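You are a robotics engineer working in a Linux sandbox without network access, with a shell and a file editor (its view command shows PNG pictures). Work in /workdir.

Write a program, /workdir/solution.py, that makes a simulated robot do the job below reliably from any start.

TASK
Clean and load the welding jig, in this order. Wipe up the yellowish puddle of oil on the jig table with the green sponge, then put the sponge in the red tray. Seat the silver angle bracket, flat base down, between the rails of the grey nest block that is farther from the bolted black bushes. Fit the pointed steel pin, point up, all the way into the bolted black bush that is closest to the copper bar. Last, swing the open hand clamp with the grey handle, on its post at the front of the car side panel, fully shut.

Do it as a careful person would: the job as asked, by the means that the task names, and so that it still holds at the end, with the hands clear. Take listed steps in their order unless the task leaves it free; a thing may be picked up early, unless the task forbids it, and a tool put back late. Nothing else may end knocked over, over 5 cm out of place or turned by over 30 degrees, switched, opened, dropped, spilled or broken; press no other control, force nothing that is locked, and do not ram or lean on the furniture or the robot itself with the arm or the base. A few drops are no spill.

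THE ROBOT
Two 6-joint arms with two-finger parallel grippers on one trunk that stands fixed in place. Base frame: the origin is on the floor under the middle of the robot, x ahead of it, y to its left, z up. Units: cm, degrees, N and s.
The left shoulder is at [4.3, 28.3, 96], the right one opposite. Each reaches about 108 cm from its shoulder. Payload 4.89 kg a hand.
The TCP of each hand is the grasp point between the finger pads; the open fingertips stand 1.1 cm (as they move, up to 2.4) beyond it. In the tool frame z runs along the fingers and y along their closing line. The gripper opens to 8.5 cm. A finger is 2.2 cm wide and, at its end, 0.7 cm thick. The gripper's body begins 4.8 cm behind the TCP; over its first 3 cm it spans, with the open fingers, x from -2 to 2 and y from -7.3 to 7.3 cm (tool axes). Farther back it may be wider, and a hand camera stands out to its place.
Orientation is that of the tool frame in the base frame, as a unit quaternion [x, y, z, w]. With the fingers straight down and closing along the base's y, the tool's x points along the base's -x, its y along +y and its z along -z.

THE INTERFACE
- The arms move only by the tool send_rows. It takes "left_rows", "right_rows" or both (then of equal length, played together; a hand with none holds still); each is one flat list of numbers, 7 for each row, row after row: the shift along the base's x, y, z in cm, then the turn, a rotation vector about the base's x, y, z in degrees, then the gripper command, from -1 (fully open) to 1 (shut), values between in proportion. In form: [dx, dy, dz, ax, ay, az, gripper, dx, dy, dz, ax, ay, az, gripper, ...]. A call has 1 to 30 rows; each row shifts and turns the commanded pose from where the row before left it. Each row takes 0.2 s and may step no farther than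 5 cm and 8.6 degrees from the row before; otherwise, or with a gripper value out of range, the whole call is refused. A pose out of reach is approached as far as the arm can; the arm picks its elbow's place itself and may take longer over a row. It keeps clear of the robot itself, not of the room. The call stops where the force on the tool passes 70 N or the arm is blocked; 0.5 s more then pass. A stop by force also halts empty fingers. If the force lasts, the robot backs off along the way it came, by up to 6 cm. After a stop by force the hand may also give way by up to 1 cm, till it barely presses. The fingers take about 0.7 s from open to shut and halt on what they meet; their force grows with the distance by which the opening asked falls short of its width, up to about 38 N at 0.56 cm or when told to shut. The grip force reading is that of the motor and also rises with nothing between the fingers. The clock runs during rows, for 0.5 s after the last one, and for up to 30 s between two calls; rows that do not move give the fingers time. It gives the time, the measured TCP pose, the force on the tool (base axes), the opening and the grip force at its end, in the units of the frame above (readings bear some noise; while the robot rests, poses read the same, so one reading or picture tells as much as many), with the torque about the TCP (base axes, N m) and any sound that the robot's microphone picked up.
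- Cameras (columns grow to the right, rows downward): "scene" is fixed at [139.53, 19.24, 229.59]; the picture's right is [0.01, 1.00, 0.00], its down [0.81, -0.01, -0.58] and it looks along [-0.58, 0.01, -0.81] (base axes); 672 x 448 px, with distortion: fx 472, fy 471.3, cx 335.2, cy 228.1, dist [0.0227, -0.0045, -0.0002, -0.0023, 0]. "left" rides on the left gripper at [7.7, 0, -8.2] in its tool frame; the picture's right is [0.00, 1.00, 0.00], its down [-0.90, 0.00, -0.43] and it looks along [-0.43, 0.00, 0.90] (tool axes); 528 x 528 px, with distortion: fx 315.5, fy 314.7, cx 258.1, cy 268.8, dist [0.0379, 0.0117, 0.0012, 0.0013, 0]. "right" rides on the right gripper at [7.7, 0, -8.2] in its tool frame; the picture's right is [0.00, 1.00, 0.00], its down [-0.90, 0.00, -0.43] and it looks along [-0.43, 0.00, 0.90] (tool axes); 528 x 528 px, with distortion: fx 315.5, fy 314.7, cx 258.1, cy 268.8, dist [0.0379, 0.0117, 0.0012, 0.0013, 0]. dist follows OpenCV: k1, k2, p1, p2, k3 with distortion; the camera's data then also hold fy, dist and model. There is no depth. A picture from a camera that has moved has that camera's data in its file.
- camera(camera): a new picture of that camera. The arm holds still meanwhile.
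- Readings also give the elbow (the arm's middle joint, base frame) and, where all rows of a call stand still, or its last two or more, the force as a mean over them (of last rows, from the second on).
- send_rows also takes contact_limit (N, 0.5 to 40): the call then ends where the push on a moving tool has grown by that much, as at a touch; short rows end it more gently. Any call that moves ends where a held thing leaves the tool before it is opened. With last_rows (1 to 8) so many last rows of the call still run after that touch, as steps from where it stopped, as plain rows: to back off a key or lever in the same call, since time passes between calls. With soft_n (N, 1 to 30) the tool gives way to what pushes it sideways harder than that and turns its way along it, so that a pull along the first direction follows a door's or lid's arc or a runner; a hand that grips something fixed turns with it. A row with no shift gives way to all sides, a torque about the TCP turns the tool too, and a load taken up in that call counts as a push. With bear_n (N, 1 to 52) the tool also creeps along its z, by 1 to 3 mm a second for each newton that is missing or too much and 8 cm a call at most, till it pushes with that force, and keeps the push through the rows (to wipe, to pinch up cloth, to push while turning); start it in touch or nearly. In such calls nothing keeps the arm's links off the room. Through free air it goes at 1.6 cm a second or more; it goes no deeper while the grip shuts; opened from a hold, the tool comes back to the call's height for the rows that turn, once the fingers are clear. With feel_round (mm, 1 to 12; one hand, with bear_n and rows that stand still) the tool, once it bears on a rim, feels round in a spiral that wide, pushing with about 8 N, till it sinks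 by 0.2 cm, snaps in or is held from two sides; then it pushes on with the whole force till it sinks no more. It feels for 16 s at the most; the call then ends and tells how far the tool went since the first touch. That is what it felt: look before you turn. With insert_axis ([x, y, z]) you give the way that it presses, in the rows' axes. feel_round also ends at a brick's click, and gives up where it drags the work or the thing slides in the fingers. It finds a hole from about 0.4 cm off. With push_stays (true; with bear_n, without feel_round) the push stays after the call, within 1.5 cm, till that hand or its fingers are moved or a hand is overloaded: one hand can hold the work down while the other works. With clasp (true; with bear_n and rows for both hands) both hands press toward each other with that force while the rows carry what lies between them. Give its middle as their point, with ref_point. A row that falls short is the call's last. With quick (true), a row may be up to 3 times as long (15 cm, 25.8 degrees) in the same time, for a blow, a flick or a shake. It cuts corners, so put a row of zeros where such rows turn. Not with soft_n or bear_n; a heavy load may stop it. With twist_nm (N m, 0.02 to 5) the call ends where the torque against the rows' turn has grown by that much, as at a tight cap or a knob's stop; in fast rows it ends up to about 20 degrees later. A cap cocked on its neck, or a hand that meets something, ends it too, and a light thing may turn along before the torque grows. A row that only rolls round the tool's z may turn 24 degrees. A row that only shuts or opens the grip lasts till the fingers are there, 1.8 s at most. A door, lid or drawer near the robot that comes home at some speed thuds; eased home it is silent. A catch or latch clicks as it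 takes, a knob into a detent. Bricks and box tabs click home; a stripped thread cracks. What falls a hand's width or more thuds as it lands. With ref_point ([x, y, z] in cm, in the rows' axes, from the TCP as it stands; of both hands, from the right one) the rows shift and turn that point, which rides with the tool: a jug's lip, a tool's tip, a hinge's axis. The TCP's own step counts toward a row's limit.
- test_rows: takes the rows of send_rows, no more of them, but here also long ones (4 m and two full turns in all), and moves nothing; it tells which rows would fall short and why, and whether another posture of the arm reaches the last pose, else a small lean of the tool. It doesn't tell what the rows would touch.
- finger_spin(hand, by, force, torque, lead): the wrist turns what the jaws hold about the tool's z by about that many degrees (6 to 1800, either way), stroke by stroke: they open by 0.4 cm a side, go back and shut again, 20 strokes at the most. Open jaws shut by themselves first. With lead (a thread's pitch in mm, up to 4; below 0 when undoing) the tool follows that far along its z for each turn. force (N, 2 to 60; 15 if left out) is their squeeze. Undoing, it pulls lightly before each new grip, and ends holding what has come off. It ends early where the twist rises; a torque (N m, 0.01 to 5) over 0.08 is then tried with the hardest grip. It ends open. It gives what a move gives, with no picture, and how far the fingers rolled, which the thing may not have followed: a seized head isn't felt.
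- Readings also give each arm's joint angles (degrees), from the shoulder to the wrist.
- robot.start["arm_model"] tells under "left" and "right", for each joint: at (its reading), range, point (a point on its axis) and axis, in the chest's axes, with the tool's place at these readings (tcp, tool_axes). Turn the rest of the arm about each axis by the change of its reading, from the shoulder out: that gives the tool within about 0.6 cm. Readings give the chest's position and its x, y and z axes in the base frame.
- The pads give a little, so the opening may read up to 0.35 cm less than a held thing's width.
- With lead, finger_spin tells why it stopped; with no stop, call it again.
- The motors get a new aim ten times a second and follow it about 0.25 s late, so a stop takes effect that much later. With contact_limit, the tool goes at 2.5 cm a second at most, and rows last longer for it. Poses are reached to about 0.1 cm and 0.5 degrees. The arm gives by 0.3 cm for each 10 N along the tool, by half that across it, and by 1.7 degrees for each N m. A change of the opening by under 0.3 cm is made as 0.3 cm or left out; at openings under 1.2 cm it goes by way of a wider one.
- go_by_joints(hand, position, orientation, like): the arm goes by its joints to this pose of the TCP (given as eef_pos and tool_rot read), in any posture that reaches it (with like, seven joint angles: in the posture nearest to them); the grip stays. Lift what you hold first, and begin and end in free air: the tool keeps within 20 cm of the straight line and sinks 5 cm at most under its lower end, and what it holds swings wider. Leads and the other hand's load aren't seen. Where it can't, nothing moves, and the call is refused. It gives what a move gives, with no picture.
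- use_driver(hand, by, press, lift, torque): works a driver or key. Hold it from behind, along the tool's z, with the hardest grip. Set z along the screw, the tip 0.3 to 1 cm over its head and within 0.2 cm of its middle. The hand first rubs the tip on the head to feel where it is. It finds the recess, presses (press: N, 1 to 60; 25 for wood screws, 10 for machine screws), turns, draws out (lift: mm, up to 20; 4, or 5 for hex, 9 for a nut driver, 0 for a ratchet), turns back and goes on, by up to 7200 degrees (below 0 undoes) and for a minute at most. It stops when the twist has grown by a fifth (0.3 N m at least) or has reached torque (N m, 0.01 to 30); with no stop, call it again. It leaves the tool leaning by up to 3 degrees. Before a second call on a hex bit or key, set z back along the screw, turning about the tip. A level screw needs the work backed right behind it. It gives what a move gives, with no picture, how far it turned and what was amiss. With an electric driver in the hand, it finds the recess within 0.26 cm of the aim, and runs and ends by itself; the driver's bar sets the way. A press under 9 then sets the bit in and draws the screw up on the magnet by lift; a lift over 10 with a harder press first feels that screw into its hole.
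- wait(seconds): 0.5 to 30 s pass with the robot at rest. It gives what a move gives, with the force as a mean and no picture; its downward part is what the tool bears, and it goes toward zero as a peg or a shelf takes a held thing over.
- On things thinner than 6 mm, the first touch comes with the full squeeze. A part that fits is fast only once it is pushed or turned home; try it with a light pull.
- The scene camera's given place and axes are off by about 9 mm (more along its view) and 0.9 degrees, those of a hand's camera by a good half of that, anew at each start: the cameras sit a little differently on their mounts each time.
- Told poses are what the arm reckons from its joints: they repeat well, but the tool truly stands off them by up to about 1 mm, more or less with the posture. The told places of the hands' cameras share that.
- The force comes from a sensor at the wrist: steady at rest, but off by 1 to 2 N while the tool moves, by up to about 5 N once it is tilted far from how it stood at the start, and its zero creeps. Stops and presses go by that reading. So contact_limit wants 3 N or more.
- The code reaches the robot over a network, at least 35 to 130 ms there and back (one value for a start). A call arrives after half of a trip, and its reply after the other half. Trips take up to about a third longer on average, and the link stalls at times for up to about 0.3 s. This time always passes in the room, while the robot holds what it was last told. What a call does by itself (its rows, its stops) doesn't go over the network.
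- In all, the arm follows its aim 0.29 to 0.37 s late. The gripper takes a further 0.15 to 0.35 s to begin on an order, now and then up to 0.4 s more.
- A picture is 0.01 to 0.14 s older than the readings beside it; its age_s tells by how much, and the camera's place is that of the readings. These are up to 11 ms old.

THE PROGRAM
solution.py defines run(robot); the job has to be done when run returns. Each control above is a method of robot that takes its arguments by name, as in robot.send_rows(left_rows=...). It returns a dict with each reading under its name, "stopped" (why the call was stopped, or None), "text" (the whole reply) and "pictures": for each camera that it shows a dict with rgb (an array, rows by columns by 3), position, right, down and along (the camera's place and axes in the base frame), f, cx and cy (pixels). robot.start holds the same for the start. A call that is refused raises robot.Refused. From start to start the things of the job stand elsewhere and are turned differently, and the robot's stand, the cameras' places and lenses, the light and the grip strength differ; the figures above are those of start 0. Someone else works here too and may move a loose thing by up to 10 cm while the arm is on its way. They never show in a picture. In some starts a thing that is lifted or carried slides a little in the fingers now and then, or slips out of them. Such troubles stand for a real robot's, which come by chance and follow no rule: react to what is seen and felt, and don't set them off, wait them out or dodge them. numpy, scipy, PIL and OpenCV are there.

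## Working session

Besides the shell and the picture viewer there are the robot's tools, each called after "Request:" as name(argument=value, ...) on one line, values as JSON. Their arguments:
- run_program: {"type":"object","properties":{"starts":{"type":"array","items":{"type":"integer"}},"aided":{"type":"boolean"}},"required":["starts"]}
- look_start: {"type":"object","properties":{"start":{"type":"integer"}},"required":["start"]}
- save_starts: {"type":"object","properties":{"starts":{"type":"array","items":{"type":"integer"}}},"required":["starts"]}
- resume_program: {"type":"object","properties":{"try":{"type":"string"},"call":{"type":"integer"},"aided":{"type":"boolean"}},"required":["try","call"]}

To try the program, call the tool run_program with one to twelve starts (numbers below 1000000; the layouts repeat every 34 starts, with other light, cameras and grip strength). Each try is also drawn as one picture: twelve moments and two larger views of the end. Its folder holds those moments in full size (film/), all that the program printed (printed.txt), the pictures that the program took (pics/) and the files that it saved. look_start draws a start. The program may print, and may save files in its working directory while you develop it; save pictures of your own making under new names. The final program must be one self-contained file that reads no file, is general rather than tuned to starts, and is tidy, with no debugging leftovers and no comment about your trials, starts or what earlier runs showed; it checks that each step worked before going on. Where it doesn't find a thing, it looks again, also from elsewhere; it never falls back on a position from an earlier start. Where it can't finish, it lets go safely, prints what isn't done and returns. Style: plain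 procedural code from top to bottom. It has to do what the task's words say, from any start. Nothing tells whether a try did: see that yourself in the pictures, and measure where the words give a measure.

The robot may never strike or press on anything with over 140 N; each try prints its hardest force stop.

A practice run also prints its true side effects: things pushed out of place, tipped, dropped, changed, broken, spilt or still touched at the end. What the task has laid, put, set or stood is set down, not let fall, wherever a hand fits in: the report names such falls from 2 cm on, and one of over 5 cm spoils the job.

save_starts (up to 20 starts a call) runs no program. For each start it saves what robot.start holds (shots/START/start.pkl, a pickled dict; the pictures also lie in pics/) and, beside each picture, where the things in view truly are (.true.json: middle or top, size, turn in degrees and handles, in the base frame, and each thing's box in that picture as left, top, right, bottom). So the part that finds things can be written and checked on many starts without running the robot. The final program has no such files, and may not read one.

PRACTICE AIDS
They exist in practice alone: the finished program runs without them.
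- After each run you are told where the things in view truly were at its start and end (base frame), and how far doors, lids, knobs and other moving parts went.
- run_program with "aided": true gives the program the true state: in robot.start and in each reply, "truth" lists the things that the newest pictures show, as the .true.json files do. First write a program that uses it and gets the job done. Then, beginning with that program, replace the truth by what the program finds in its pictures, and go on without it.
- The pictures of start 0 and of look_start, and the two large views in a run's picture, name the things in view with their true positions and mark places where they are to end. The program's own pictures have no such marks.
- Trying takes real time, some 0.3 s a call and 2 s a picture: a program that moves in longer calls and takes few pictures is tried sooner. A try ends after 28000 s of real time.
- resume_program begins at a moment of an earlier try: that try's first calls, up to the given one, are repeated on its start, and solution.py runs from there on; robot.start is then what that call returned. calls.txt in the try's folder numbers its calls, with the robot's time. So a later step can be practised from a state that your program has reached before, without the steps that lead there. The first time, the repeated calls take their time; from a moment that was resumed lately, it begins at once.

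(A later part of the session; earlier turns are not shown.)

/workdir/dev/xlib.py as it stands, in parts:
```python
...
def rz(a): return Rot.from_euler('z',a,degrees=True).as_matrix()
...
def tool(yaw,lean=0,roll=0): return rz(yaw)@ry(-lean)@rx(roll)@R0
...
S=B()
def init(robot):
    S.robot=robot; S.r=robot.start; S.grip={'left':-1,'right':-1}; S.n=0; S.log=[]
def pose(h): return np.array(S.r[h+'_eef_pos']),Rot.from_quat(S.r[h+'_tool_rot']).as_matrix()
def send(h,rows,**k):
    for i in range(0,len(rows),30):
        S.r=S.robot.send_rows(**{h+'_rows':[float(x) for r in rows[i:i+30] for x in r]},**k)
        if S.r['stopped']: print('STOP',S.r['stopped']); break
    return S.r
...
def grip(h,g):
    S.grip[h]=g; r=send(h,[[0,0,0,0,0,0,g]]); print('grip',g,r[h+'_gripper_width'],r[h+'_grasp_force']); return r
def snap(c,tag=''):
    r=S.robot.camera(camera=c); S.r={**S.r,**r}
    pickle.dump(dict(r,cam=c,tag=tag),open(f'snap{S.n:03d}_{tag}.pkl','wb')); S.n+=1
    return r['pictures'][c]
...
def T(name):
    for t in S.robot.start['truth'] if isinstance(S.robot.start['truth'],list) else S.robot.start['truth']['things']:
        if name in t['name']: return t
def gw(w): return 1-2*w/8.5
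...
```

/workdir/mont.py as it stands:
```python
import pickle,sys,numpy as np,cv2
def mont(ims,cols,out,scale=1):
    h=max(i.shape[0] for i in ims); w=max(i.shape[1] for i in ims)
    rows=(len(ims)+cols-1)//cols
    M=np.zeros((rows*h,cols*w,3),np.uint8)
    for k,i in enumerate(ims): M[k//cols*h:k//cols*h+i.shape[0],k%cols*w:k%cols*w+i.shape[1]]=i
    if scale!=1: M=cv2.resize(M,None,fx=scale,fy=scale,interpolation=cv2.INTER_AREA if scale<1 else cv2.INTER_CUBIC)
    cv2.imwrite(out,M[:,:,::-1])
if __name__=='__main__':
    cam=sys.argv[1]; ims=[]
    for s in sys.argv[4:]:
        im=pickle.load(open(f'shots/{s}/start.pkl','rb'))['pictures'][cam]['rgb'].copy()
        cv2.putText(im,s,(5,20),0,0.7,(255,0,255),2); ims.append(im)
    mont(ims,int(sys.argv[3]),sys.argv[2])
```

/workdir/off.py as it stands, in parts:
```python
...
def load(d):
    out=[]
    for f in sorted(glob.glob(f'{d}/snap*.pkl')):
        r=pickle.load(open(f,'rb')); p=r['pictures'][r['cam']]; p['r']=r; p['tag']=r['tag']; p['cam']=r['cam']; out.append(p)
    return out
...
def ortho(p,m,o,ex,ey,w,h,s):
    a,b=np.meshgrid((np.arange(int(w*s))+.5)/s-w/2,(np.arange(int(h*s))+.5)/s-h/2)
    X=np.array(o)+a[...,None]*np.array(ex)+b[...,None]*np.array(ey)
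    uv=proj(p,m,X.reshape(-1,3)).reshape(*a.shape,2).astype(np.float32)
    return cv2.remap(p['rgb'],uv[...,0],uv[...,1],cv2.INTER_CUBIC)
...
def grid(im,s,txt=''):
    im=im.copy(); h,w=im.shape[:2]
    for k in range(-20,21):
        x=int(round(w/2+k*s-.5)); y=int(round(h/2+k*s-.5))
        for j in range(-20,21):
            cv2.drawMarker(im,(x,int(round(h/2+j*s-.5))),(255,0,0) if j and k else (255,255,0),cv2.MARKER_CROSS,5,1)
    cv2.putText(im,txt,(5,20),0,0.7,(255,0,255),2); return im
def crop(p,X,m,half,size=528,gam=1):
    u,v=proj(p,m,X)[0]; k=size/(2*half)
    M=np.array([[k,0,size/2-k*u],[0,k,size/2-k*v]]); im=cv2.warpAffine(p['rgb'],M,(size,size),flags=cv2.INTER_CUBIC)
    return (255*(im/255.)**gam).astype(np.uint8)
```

View /workdir/v/a.png

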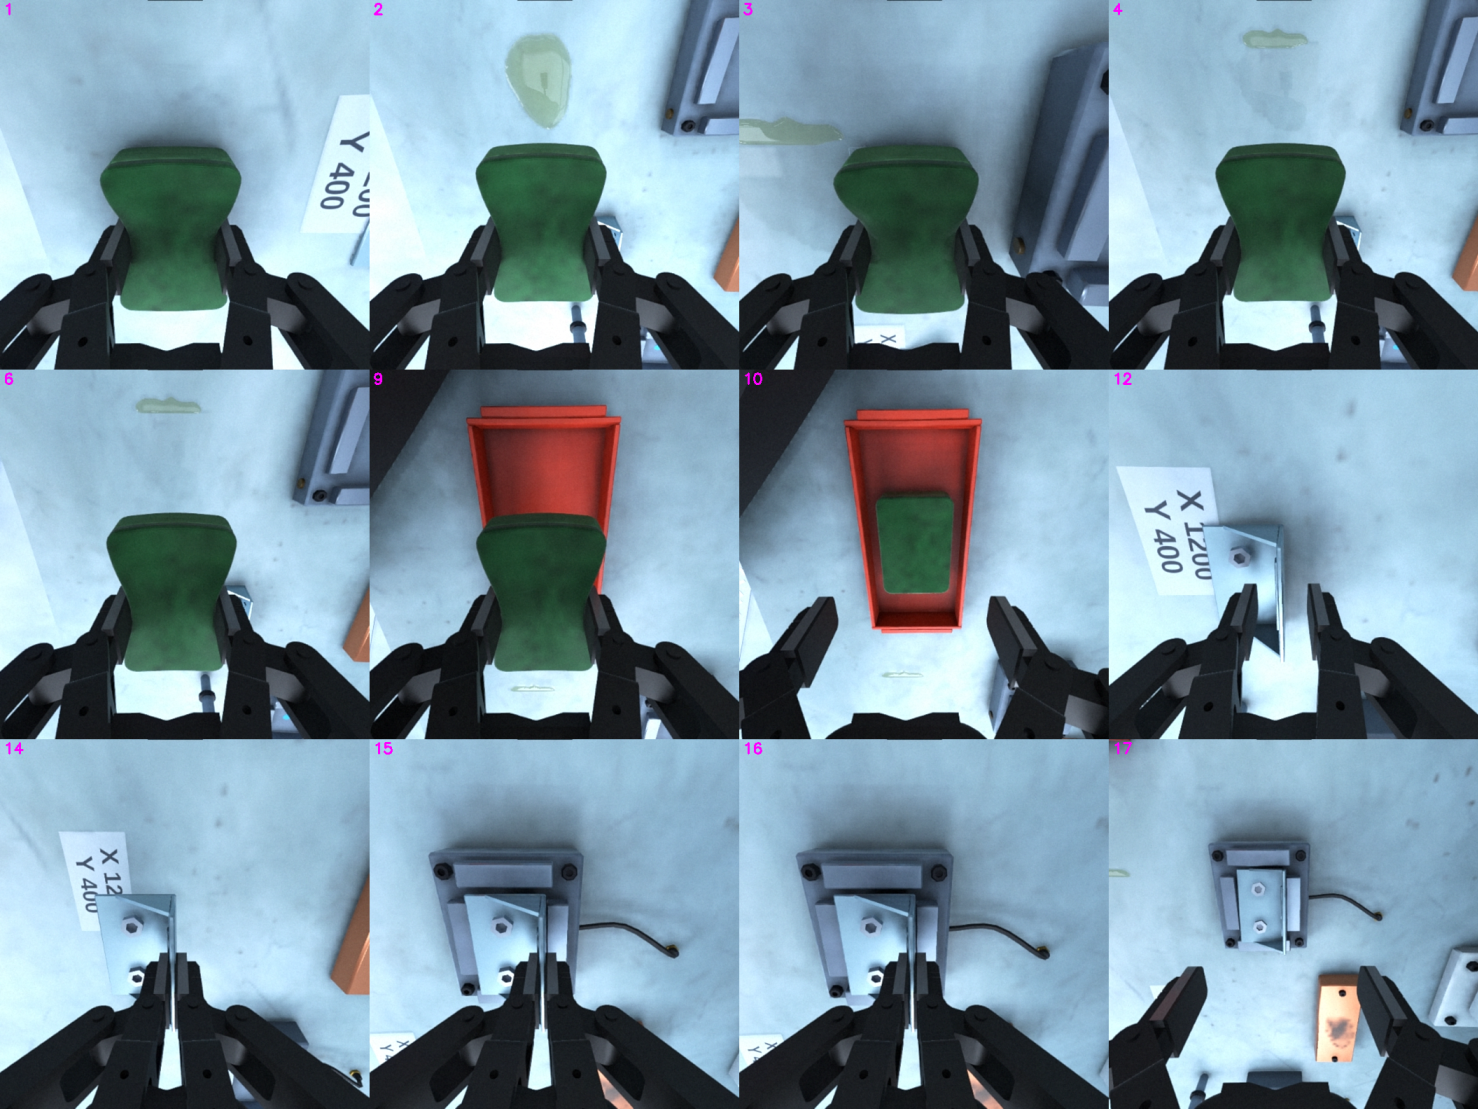

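View /workdir/v/b.png

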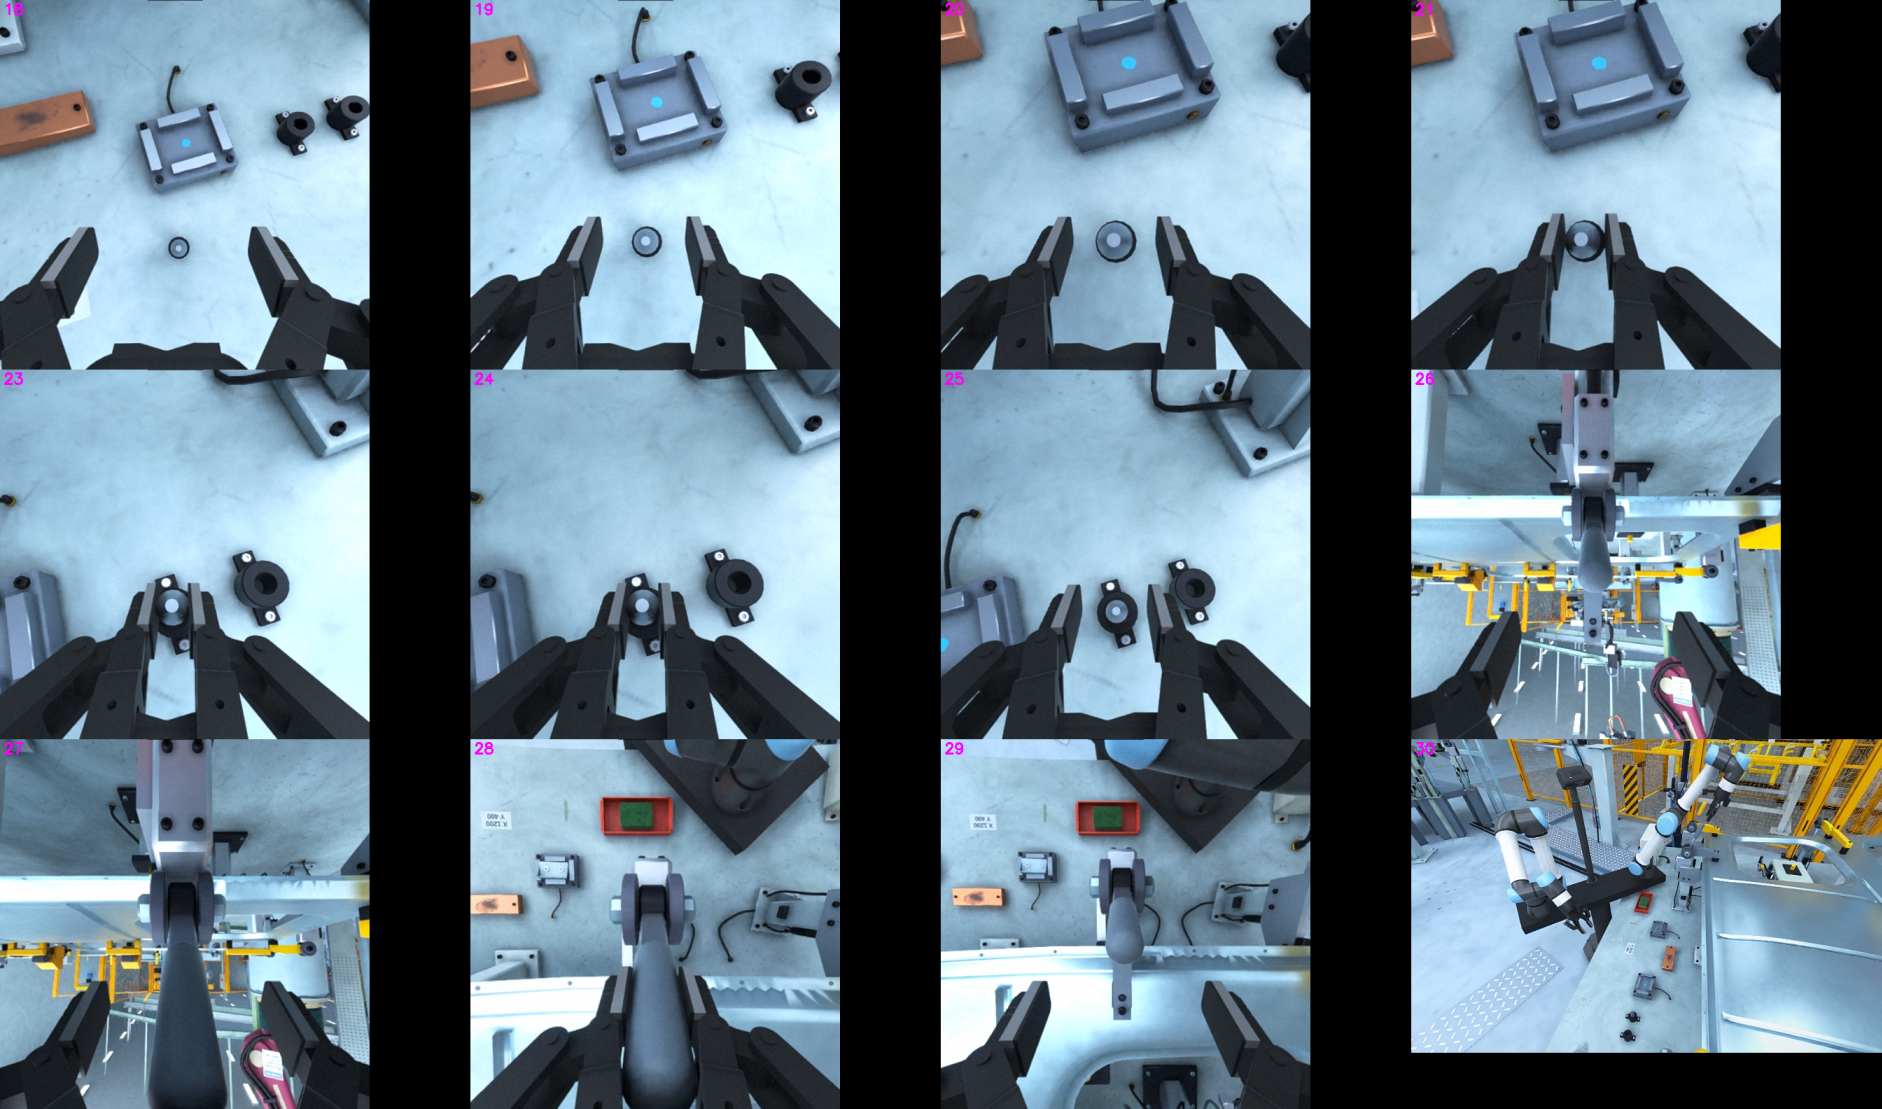

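```bash
cd /workdir; cat >> dev/xlib.py <<'E'
def cinit(): S.cmd={h:pose(h) for h in ('left','right')}
def cmove(h,p,R=None,step=4.,turn=7.,tail=0,quiet=False,**k):
    p0,Rc=S.cmd[h]
    if R is None: R=Rc
    p=np.array(p,float); d=p-p0; w=Rot.from_matrix(R@Rc.T).as_rotvec(degrees=True)
    n=int(max(1,np.ceil(np.linalg.norm(d)/step),np.ceil(np.linalg.norm(w)/turn)))
    r=send(h,[[*(d/n),*(w/n),S.grip[h]]]*n+[[0,0,0,0,0,0,S.grip[h]]]*tail,**k)
    p1,R1=pose(h); S.cmd[h]=(p,R)
    if r['stopped']: S.cmd[h]=(p0+d*((p1-p0)@d)/(d@d),R)
    if not quiet: print('cm',p,'err',p1-p,Rot.from_matrix(R1@R.T).as_rotvec(degrees=True),'F',r[h+'_contact_force'],r[h+'_moment'])
    return r
def words(r): return [l for l in r['text'].split('\n') if not l.startswith(('left_','right_','chest','clock','right joints','left joints'))]
E
cat > dev/e3.py <<'E'
def run(robot):
    init(robot); cinit(); h='right'
    Z=np.array([0,0,1.]); yaw=T('tray')['yaw']; U=rz(yaw)[:,0]; V=rz(yaw)[:,1]; R=tool(yaw)
    p=np.array([57,15,90.])
    cmove(h,p,R)
    for d in ([5,0,0],[0,0,0],[0,5,0],[0,0,0],[0,-5,0],[0,0,0],[0,0,-3],[0,0,-4],[0,0,-5],[.05,.05,-5],[.1,.1,-5],[.15,.15,-5],[.1,.1,-5],[.05,.05,-5],[0,0,-5],[.05,-.05,-5],[.1,-.1,-5],[.15,-.15,-5],[.1,-.1,-5],[.05,-.05,-5],[0,0,-5]): cmove(h,p+d,R)
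    br=np.array(T('bracket')['centre']); wall=br+2.4*V
    zt=74.6-1.8+2.43
    cmove(h,[*wall[:2],84],R); grip(h,gw(3)); cmove(h,[*wall[:2],zt],R); grip(h,gw(1.3)); grip(h,1)
    cmove(h,[*wall[:2],zt+5.5],R)
    ne=np.array(T('nest')['top'])+2.4*V
    for du,dv in [(0,0),(.25,0),(0,.25),(-.2,-.2),(0.3,-.3)]:
        q=ne+du*U+dv*V; print('--- off',du,dv)
        cmove(h,[*q[:2],zt+5.0],R)
        r=cmove(h,[*q[:2],zt+2],R,step=.3,contact_limit=4)
        if pose(h)[0][2]>zt+3.4:
            r=send(h,[[0,0,0,0,0,0,1]]*3,bear_n=10,feel_round=6); p1,R1=pose(h)
            print(words(r),(p1-ne)@U,(p1-ne)@V,p1[2]-zt,r['right_contact_force'],r['right_moment'],r['clock'],[t for t in r['truth'] if 'gusset' in t['name']])
        snap(h,'b')
        S.cmd[h]=pose(h)
        cmove(h,pose(h)[0]+2*Z)
E
cat dev/xlib.py dev/e3.py > solution.py
```

```text
(no output)
```

Request:
run_program(starts=[1], aided=true)

```text
start 1: the program ran to its end; ended at 78 s after 53 calls; force stops 0; side effects: bracket is still touched; pad was laid on the spill, not wiped over it; picture: runs/005_start1/film.png
truly, at the start (base frame, cm): scouring sponge middle [53.7, -12.7, 72.6]; shim tray middle [29.0, 26.2, 72.5], turned -45.0 degrees; gusset bracket middle [64.3, -2.1, 72.8], turned -45.0 degrees; left bracket nest top [57.3, 20.5, 74.0], turned -45.0 degrees; locating pin middle [72.8, -13.4, 75.0], turned -45.0 degrees; left pin bush top [95.5, -20.5, 71.0], turned -45.0 degrees; front middle hand clamp middle [45.2, 48.1, 125.0], turned to 75.0 degrees (shut 0.0, open 75.0)
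truly, at the end (base frame, cm): scouring sponge middle [53.7, -12.7, 72.6]; shim tray middle [29.0, 26.2, 72.5], turned -45.0 degrees; gusset bracket middle [57.5, 20.3, 78.4], turned -46.0 degrees; left bracket nest top [57.3, 20.5, 74.0], turned -45.0 degrees; locating pin middle [72.8, -13.4, 75.0], turned -45.0 degrees; left pin bush top [95.5, -20.5, 71.0], turned -45.0 degrees; front middle hand clamp middle [45.2, 48.1, 125.0], turned to 75.0 degrees (shut 0.0, open 75.0)
truly, parts that move: front middle hand clamp turns from 0 (shut) to 75 (open) degrees: 75 at the start, 75 to 75 on the way, 75 at the end
es; the commanded pose is now the measured one'] 0.24041630560342853 0.3294321753800778 4.319999999999993 [0.5, 0.0, -0.4] [0.0, 0.08, 0.01] 58.5 [{'name': 'gusset bracket', 'centre': [57.7, 20.6, 77.0], 'size': [8.0, 5.0, 3.6], 'yaw': -44.0, 'tilt': 0, 'foot_top_z': [75.2, 78.8]}]
cm [59.4  22.26 81.55] err [-0.02 -0.02 -0.08] [-0.11  0.04  0.  ] F [0.2, 0.2, -2.8] [0.0, 0.02, 0.01]
--- off -0.2 -0.2
cm [58.71 22.2  80.23] err [-0.    0.   -0.02] [ 0.11 -0.04 -0.13] F [0.8, 0.1, -1.4] [-0.01, 0.12, 0.02]
STOP stopped in row 5 (right hand): the force on the tool changed by as much as was asked; the commanded pose now lies on the row's line, as far along as the tool got
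cm [58.71 22.2  77.23] err [ 0.03 -0.02  1.99] [ 0.19  0.17 -0.13] F [1.0, 0.2, -0.3] [-0.03, 0.1, 0.0]
STOP stopped in row 3 (right hand): it sank and bears again, or is held from two sides; the commanded pose is now the measured one
['the right tool went since the first touch: [0.3, 0.1, -0.79]', 'stopped in row 3 (right hand): it sank and bears again, or is held from two sides; the commanded pose is now the measured one'] -0.007071067811861563 0.12437120883597709 3.1299999999999955 [0.7, 0.5, 0.5] [-0.05, 0.2, -0.03] 66.8 [{'name': 'gusset bracket', 'centre': [57.1, 20.5, 76.2], 'size': [8.0, 5.0, 3.6], 'yaw': -45.0, 'tilt': 9, 'foot_top_z': [74.1, 78.4]}]
cm [59.08 22.29 80.36] err [-0.01 -0.01 -0.14] [ 0.21 -0.09 -0.01] F [0.6, -0.3, -2.5] [0.07, 0.08, -0.03]
--- off 0.3 -0.3
cm [59.   21.77 80.23] err [ 0.06 -0.01  0.01] [ 0.11 -0.04 -0.18] F [1.1, 0.5, -1.8] [-0.06, 0.17, 0.01]
STOP stopped in row 5 (right hand): the force on the tool changed by as much as was asked; the commanded pose now lies on the row's line, as far along as the tool got
cm [59.   21.77 77.23] err [0.02 0.03 2.17] [-0.04 -0.11 -0.18] F [0.8, 0.1, -0.2] [0.01, 0.1, 0.0]
STOP stopped in row 3 (right hand): it sank and bears again, or is held from two sides; the commanded pose is now the measured one
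['the right tool went since the first touch: [0.08, 0.11, -0.5]', 'stopped in row 3 (right hand): it sank and bears again, or is held from two sides; the commanded pose is now the measured one'] 0.24748737341529517 -0.1301872323911796 3.6199999999999903 [1.0, 0.5, 0.6] [-0.05, 0.07, 0.01] 77.3 [{'name': 'gusset bracket', 'centre': [57.5, 20.2, 76.4], 'size': [8.0, 5.0, 3.6], 'yaw': -46.0, 'tilt': 9, 'foot_top_z': [74.0, 78.8]}]
cm [59.08 21.93 80.85] err [ 0.04  0.02 -0.04] [0. 0. 0.] F [0.8, 0.1, -2.7] [0.0, 0.11, 0.0]
```

```bash
cd /workdir; head -32 runs/005_start1/printed.txt | cut -c1-100
```

```text
cm [57. 15. 90.] err [-0.04 -0.08  0.02] [0.   0.   0.08] F [0.5, 0.1, -0.6] [-0.01, 0.08, 0.0]
cm [62. 15. 90.] err [ 0.01 -0.06 -0.02] [0.04 0.11 0.23] F [0.1, -0.4, 0.8] [0.06, 0.01, 0.01]
cm [57. 15. 90.] err [ 0.02 -0.05 -0.06] [-0.04 -0.11  0.08] F [0.4, -0.7, -0.3] [0.1, 0.04, 0.01]
cm [57. 20. 90.] err [ 0.05 -0.04 -0.02] [-0.04 -0.11  0.18] F [-0.3, 0.2, 0.1] [-0.03, -0.03, 0.01]
cm [57. 15. 90.] err [ 0.01 -0.08 -0.05] [ 0.11 -0.04  0.08] F [1.0, 0.4, -0.2] [-0.05, 0.16, 0.02]
cm [57. 10. 90.] err [ 0.03 -0.06 -0.04] [ 0.21 -0.09  0.08] F [0.4, 0.0, 0.0] [0.0, 0.07, 0.02]
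cm [57. 15. 90.] err [ 0.   -0.08 -0.03] [-0.04 -0.11  0.08] F [0.3, -0.2, 0.2] [0.04, 0.03, 0.01]
cm [57. 15. 87.] err [-0.05 -0.06  0.02] [0.   0.   0.23] F [0.8, 0.1, 0.1] [-0.01, 0.11, 0.0]
cm [57. 15. 86.] err [-0.01 -0.03  0.01] [0.   0.   0.23] F [0.4, -0.2, -0.5] [0.03, 0.05, 0.02]
cm [57. 15. 85.] err [ 0.01 -0.02 -0.08] [0.   0.   0.23] F [0.2, -0.3, -0.2] [0.04, 0.03, 0.0]
cm [57.05 15.05 85.  ] err [-0.04 -0.07 -0.06] [0.   0.   0.23] F [0.4, -0.3, -0.1] [0.04, 0.06, 0.0
cm [57.1 15.1 85. ] err [ 0.04 -0.08 -0.06] [0.   0.   0.23] F [0.1, 0.0, -0.2] [-0.01, 0.01, 0.0]
cm [57.15 15.15 85.  ] err [ 0.02 -0.07 -0.04] [0.   0.   0.23] F [0.3, -0.7, -0.3] [0.1, 0.04, 0.01
cm [57.1 15.1 85. ] err [ 0.03 -0.1  -0.06] [0.   0.   0.23] F [0.2, -0.7, -0.2] [0.1, 0.03, 0.0]
cm [57.05 15.05 85.  ] err [ 0.07 -0.05 -0.06] [0.   0.   0.23] F [0.3, -0.5, -0.1] [0.07, 0.05, 0.0
cm [57. 15. 85.] err [ 0.06 -0.08 -0.04] [0.   0.   0.23] F [0.3, -0.8, -0.3] [0.12, 0.04, 0.0]
cm [57.05 14.95 85.  ] err [ 0.01 -0.02 -0.05] [0.   0.   0.23] F [0.3, -0.6, -0.3] [0.11, 0.04, 0.0
cm [57.1 14.9 85. ] err [ 0.   -0.1  -0.07] [0.   0.   0.23] F [0.2, -0.9, -0.3] [0.13, 0.03, 0.01]
cm [57.15 14.85 85.  ] err [ 0.05 -0.11 -0.04] [0.   0.   0.23] F [-0.1, -0.6, -0.1] [0.08, -0.02, 0
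cm [57.1 14.9 85. ] err [ 0.01 -0.11 -0.04] [0.   0.   0.23] F [-0.1, -0.3, -1.0] [0.03, 0.0, 0.0]
cm [57.05 14.95 85.  ] err [ 0.04 -0.02 -0.05] [0.   0.   0.08] F [0.1, 0.0, -0.7] [-0.01, 0.01, 0.0
cm [57. 15. 85.] err [ 0.09 -0.07 -0.05] [ 0.06 -0.15  0.23] F [0.0, 0.1, -0.6] [-0.01, 0.01, 0.01]
cm [66.  -0.4 84. ] err [ 0.02 -0.05 -0.01] [ 0.11 -0.04  0.08] F [0.3, 0.4, -0.8] [-0.05, 0.05, 0.0
grip 0.2941176470588235 3.0 0.0
cm [66.   -0.4  75.23] err [ 0.04  0.01 -0.05] [0.   0.   0.08] F [0.7, -0.5, 0.2] [0.07, 0.11, 0.02
grip 0.6941176470588235 1.32 0.2
grip 1 0.27 23.0
cm [66.   -0.4  80.73] err [ 0.01 -0.06 -0.05] [0.04 0.11 0.08] F [0.8, -0.2, -1.9] [0.06, 0.12, -0.
--- off 0 0
cm [59.   22.2  80.23] err [-0.03 -0.02 -0.05] [0.   0.   0.23] F [0.7, 0.2, -1.5] [-0.01, 0.1, 0.02
STOP stopped in row 5 (right hand): the force on the tool changed by as much as was asked; the comma
cm [59.   22.2  77.23] err [0.06 0.   2.14] [0.04 0.11 0.08] F [0.8, 0.2, 0.2] [0.02, 0.11, 0.0]
```

```bash
cd /workdir; sed -n 33,45p runs/005_start1/printed.txt | cut -c1-520 | grep -v STOP; cat > t3.py <<'E'
from off import *
P=load('runs/004_start1'); Q=load('runs/003_start1'); m=np.load('m1.npy'); z=np.zeros(6)
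U=np.array([1,-1,0])/2**.5; V=np.array([1,1,0])/2**.5; Z=np.array([0,0,1.])
n=np.array([57.26,20.54,74.07]); pv=np.array([45.25,48.1,117.5])
ims=[crop(P[15],n,m,120),crop(P[17],n,m,90),crop(P[23],np.array([95.5,-20.5,78]),m,70,gam=.6),
 grid(ortho(Q[22],z,pv+6*Z-4*V,V,-Z,33,33,16),16*2,'22'),grid(ortho(Q[21],z,pv+6*Z-4*V,V,-Z,33,33,16),16*2,'21'),crop(Q[19],pv,z,120)]
mont(ims,3,'v/a.png')
E
python3 t3.py
```

```text
['the right tool went since the first touch: [-0.16, 0.01, -0.69]', 'stopped in row 3 (right hand): it sank and bears again, or is held from two sides; the commanded pose is now the measured one'] -0.09192388155424545 -0.07361868989625202 3.4399999999999977 [0.3, -1.1, 0.3] [0.11, 0.0, 0.01] 40.7 [{'name': 'gusset bracket', 'centre': [57.3, 20.4, 76.4], 'size': [8.0, 5.0, 3.6], 'yaw': -45.0, 'tilt': 9, 'foot_top_z': [74.0, 78.8]}]
cm [58.88 22.21 80.67] err [-0.01  0.01 -0.01] [ 0.04  0.11 -0.  ] F [0.6, 0.4, -2.6] [-0.06, 0.09, -0.02]
--- off 0.25 0
cm [59.17 22.02 80.23] err [-0.03  0.01 -0.02] [-0.27  0.24 -0.18] F [1.2, 0.1, -1.8] [-0.01, 0.17, 0.01]
cm [59.17 22.02 77.23] err [-0.01  0.02  2.11] [-0.32  0.13 -0.18] F [0.3, -0.5, 0.0] [0.08, 0.04, -0.01]
['the right tool went since the first touch: [-0.11, -0.21, -0.2]', 'stopped in row 3 (right hand): it sank and bears again, or is held from two sides; the commanded pose is now the measured one'] 0.2828427124746205 -0.20796897832169942 3.8699999999999903 [1.2, 0.9, -0.6] [0.01, 0.14, -0.01] 51.0 [{'name': 'gusset bracket', 'centre': [57.5, 20.2, 76.4], 'size': [8.0, 5.0, 3.6], 'yaw': -45.0, 'tilt': 9, 'foot_top_z': [74.0, 78.9]}]
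cm [59.05 21.85 81.1 ] err [ 0.    0.01 -0.06] [-0.   -0.    0.11] F [1.0, -0.1, -1.4] [0.03, 0.14, 0.0]
--- off 0 0.25
cm [59.17 22.37 80.23] err [ 0.03 -0.01 -0.07] [ 0.11 -0.04  0.33] F [1.0, 0.4, -1.8] [-0.03, 0.14, 0.0]
```

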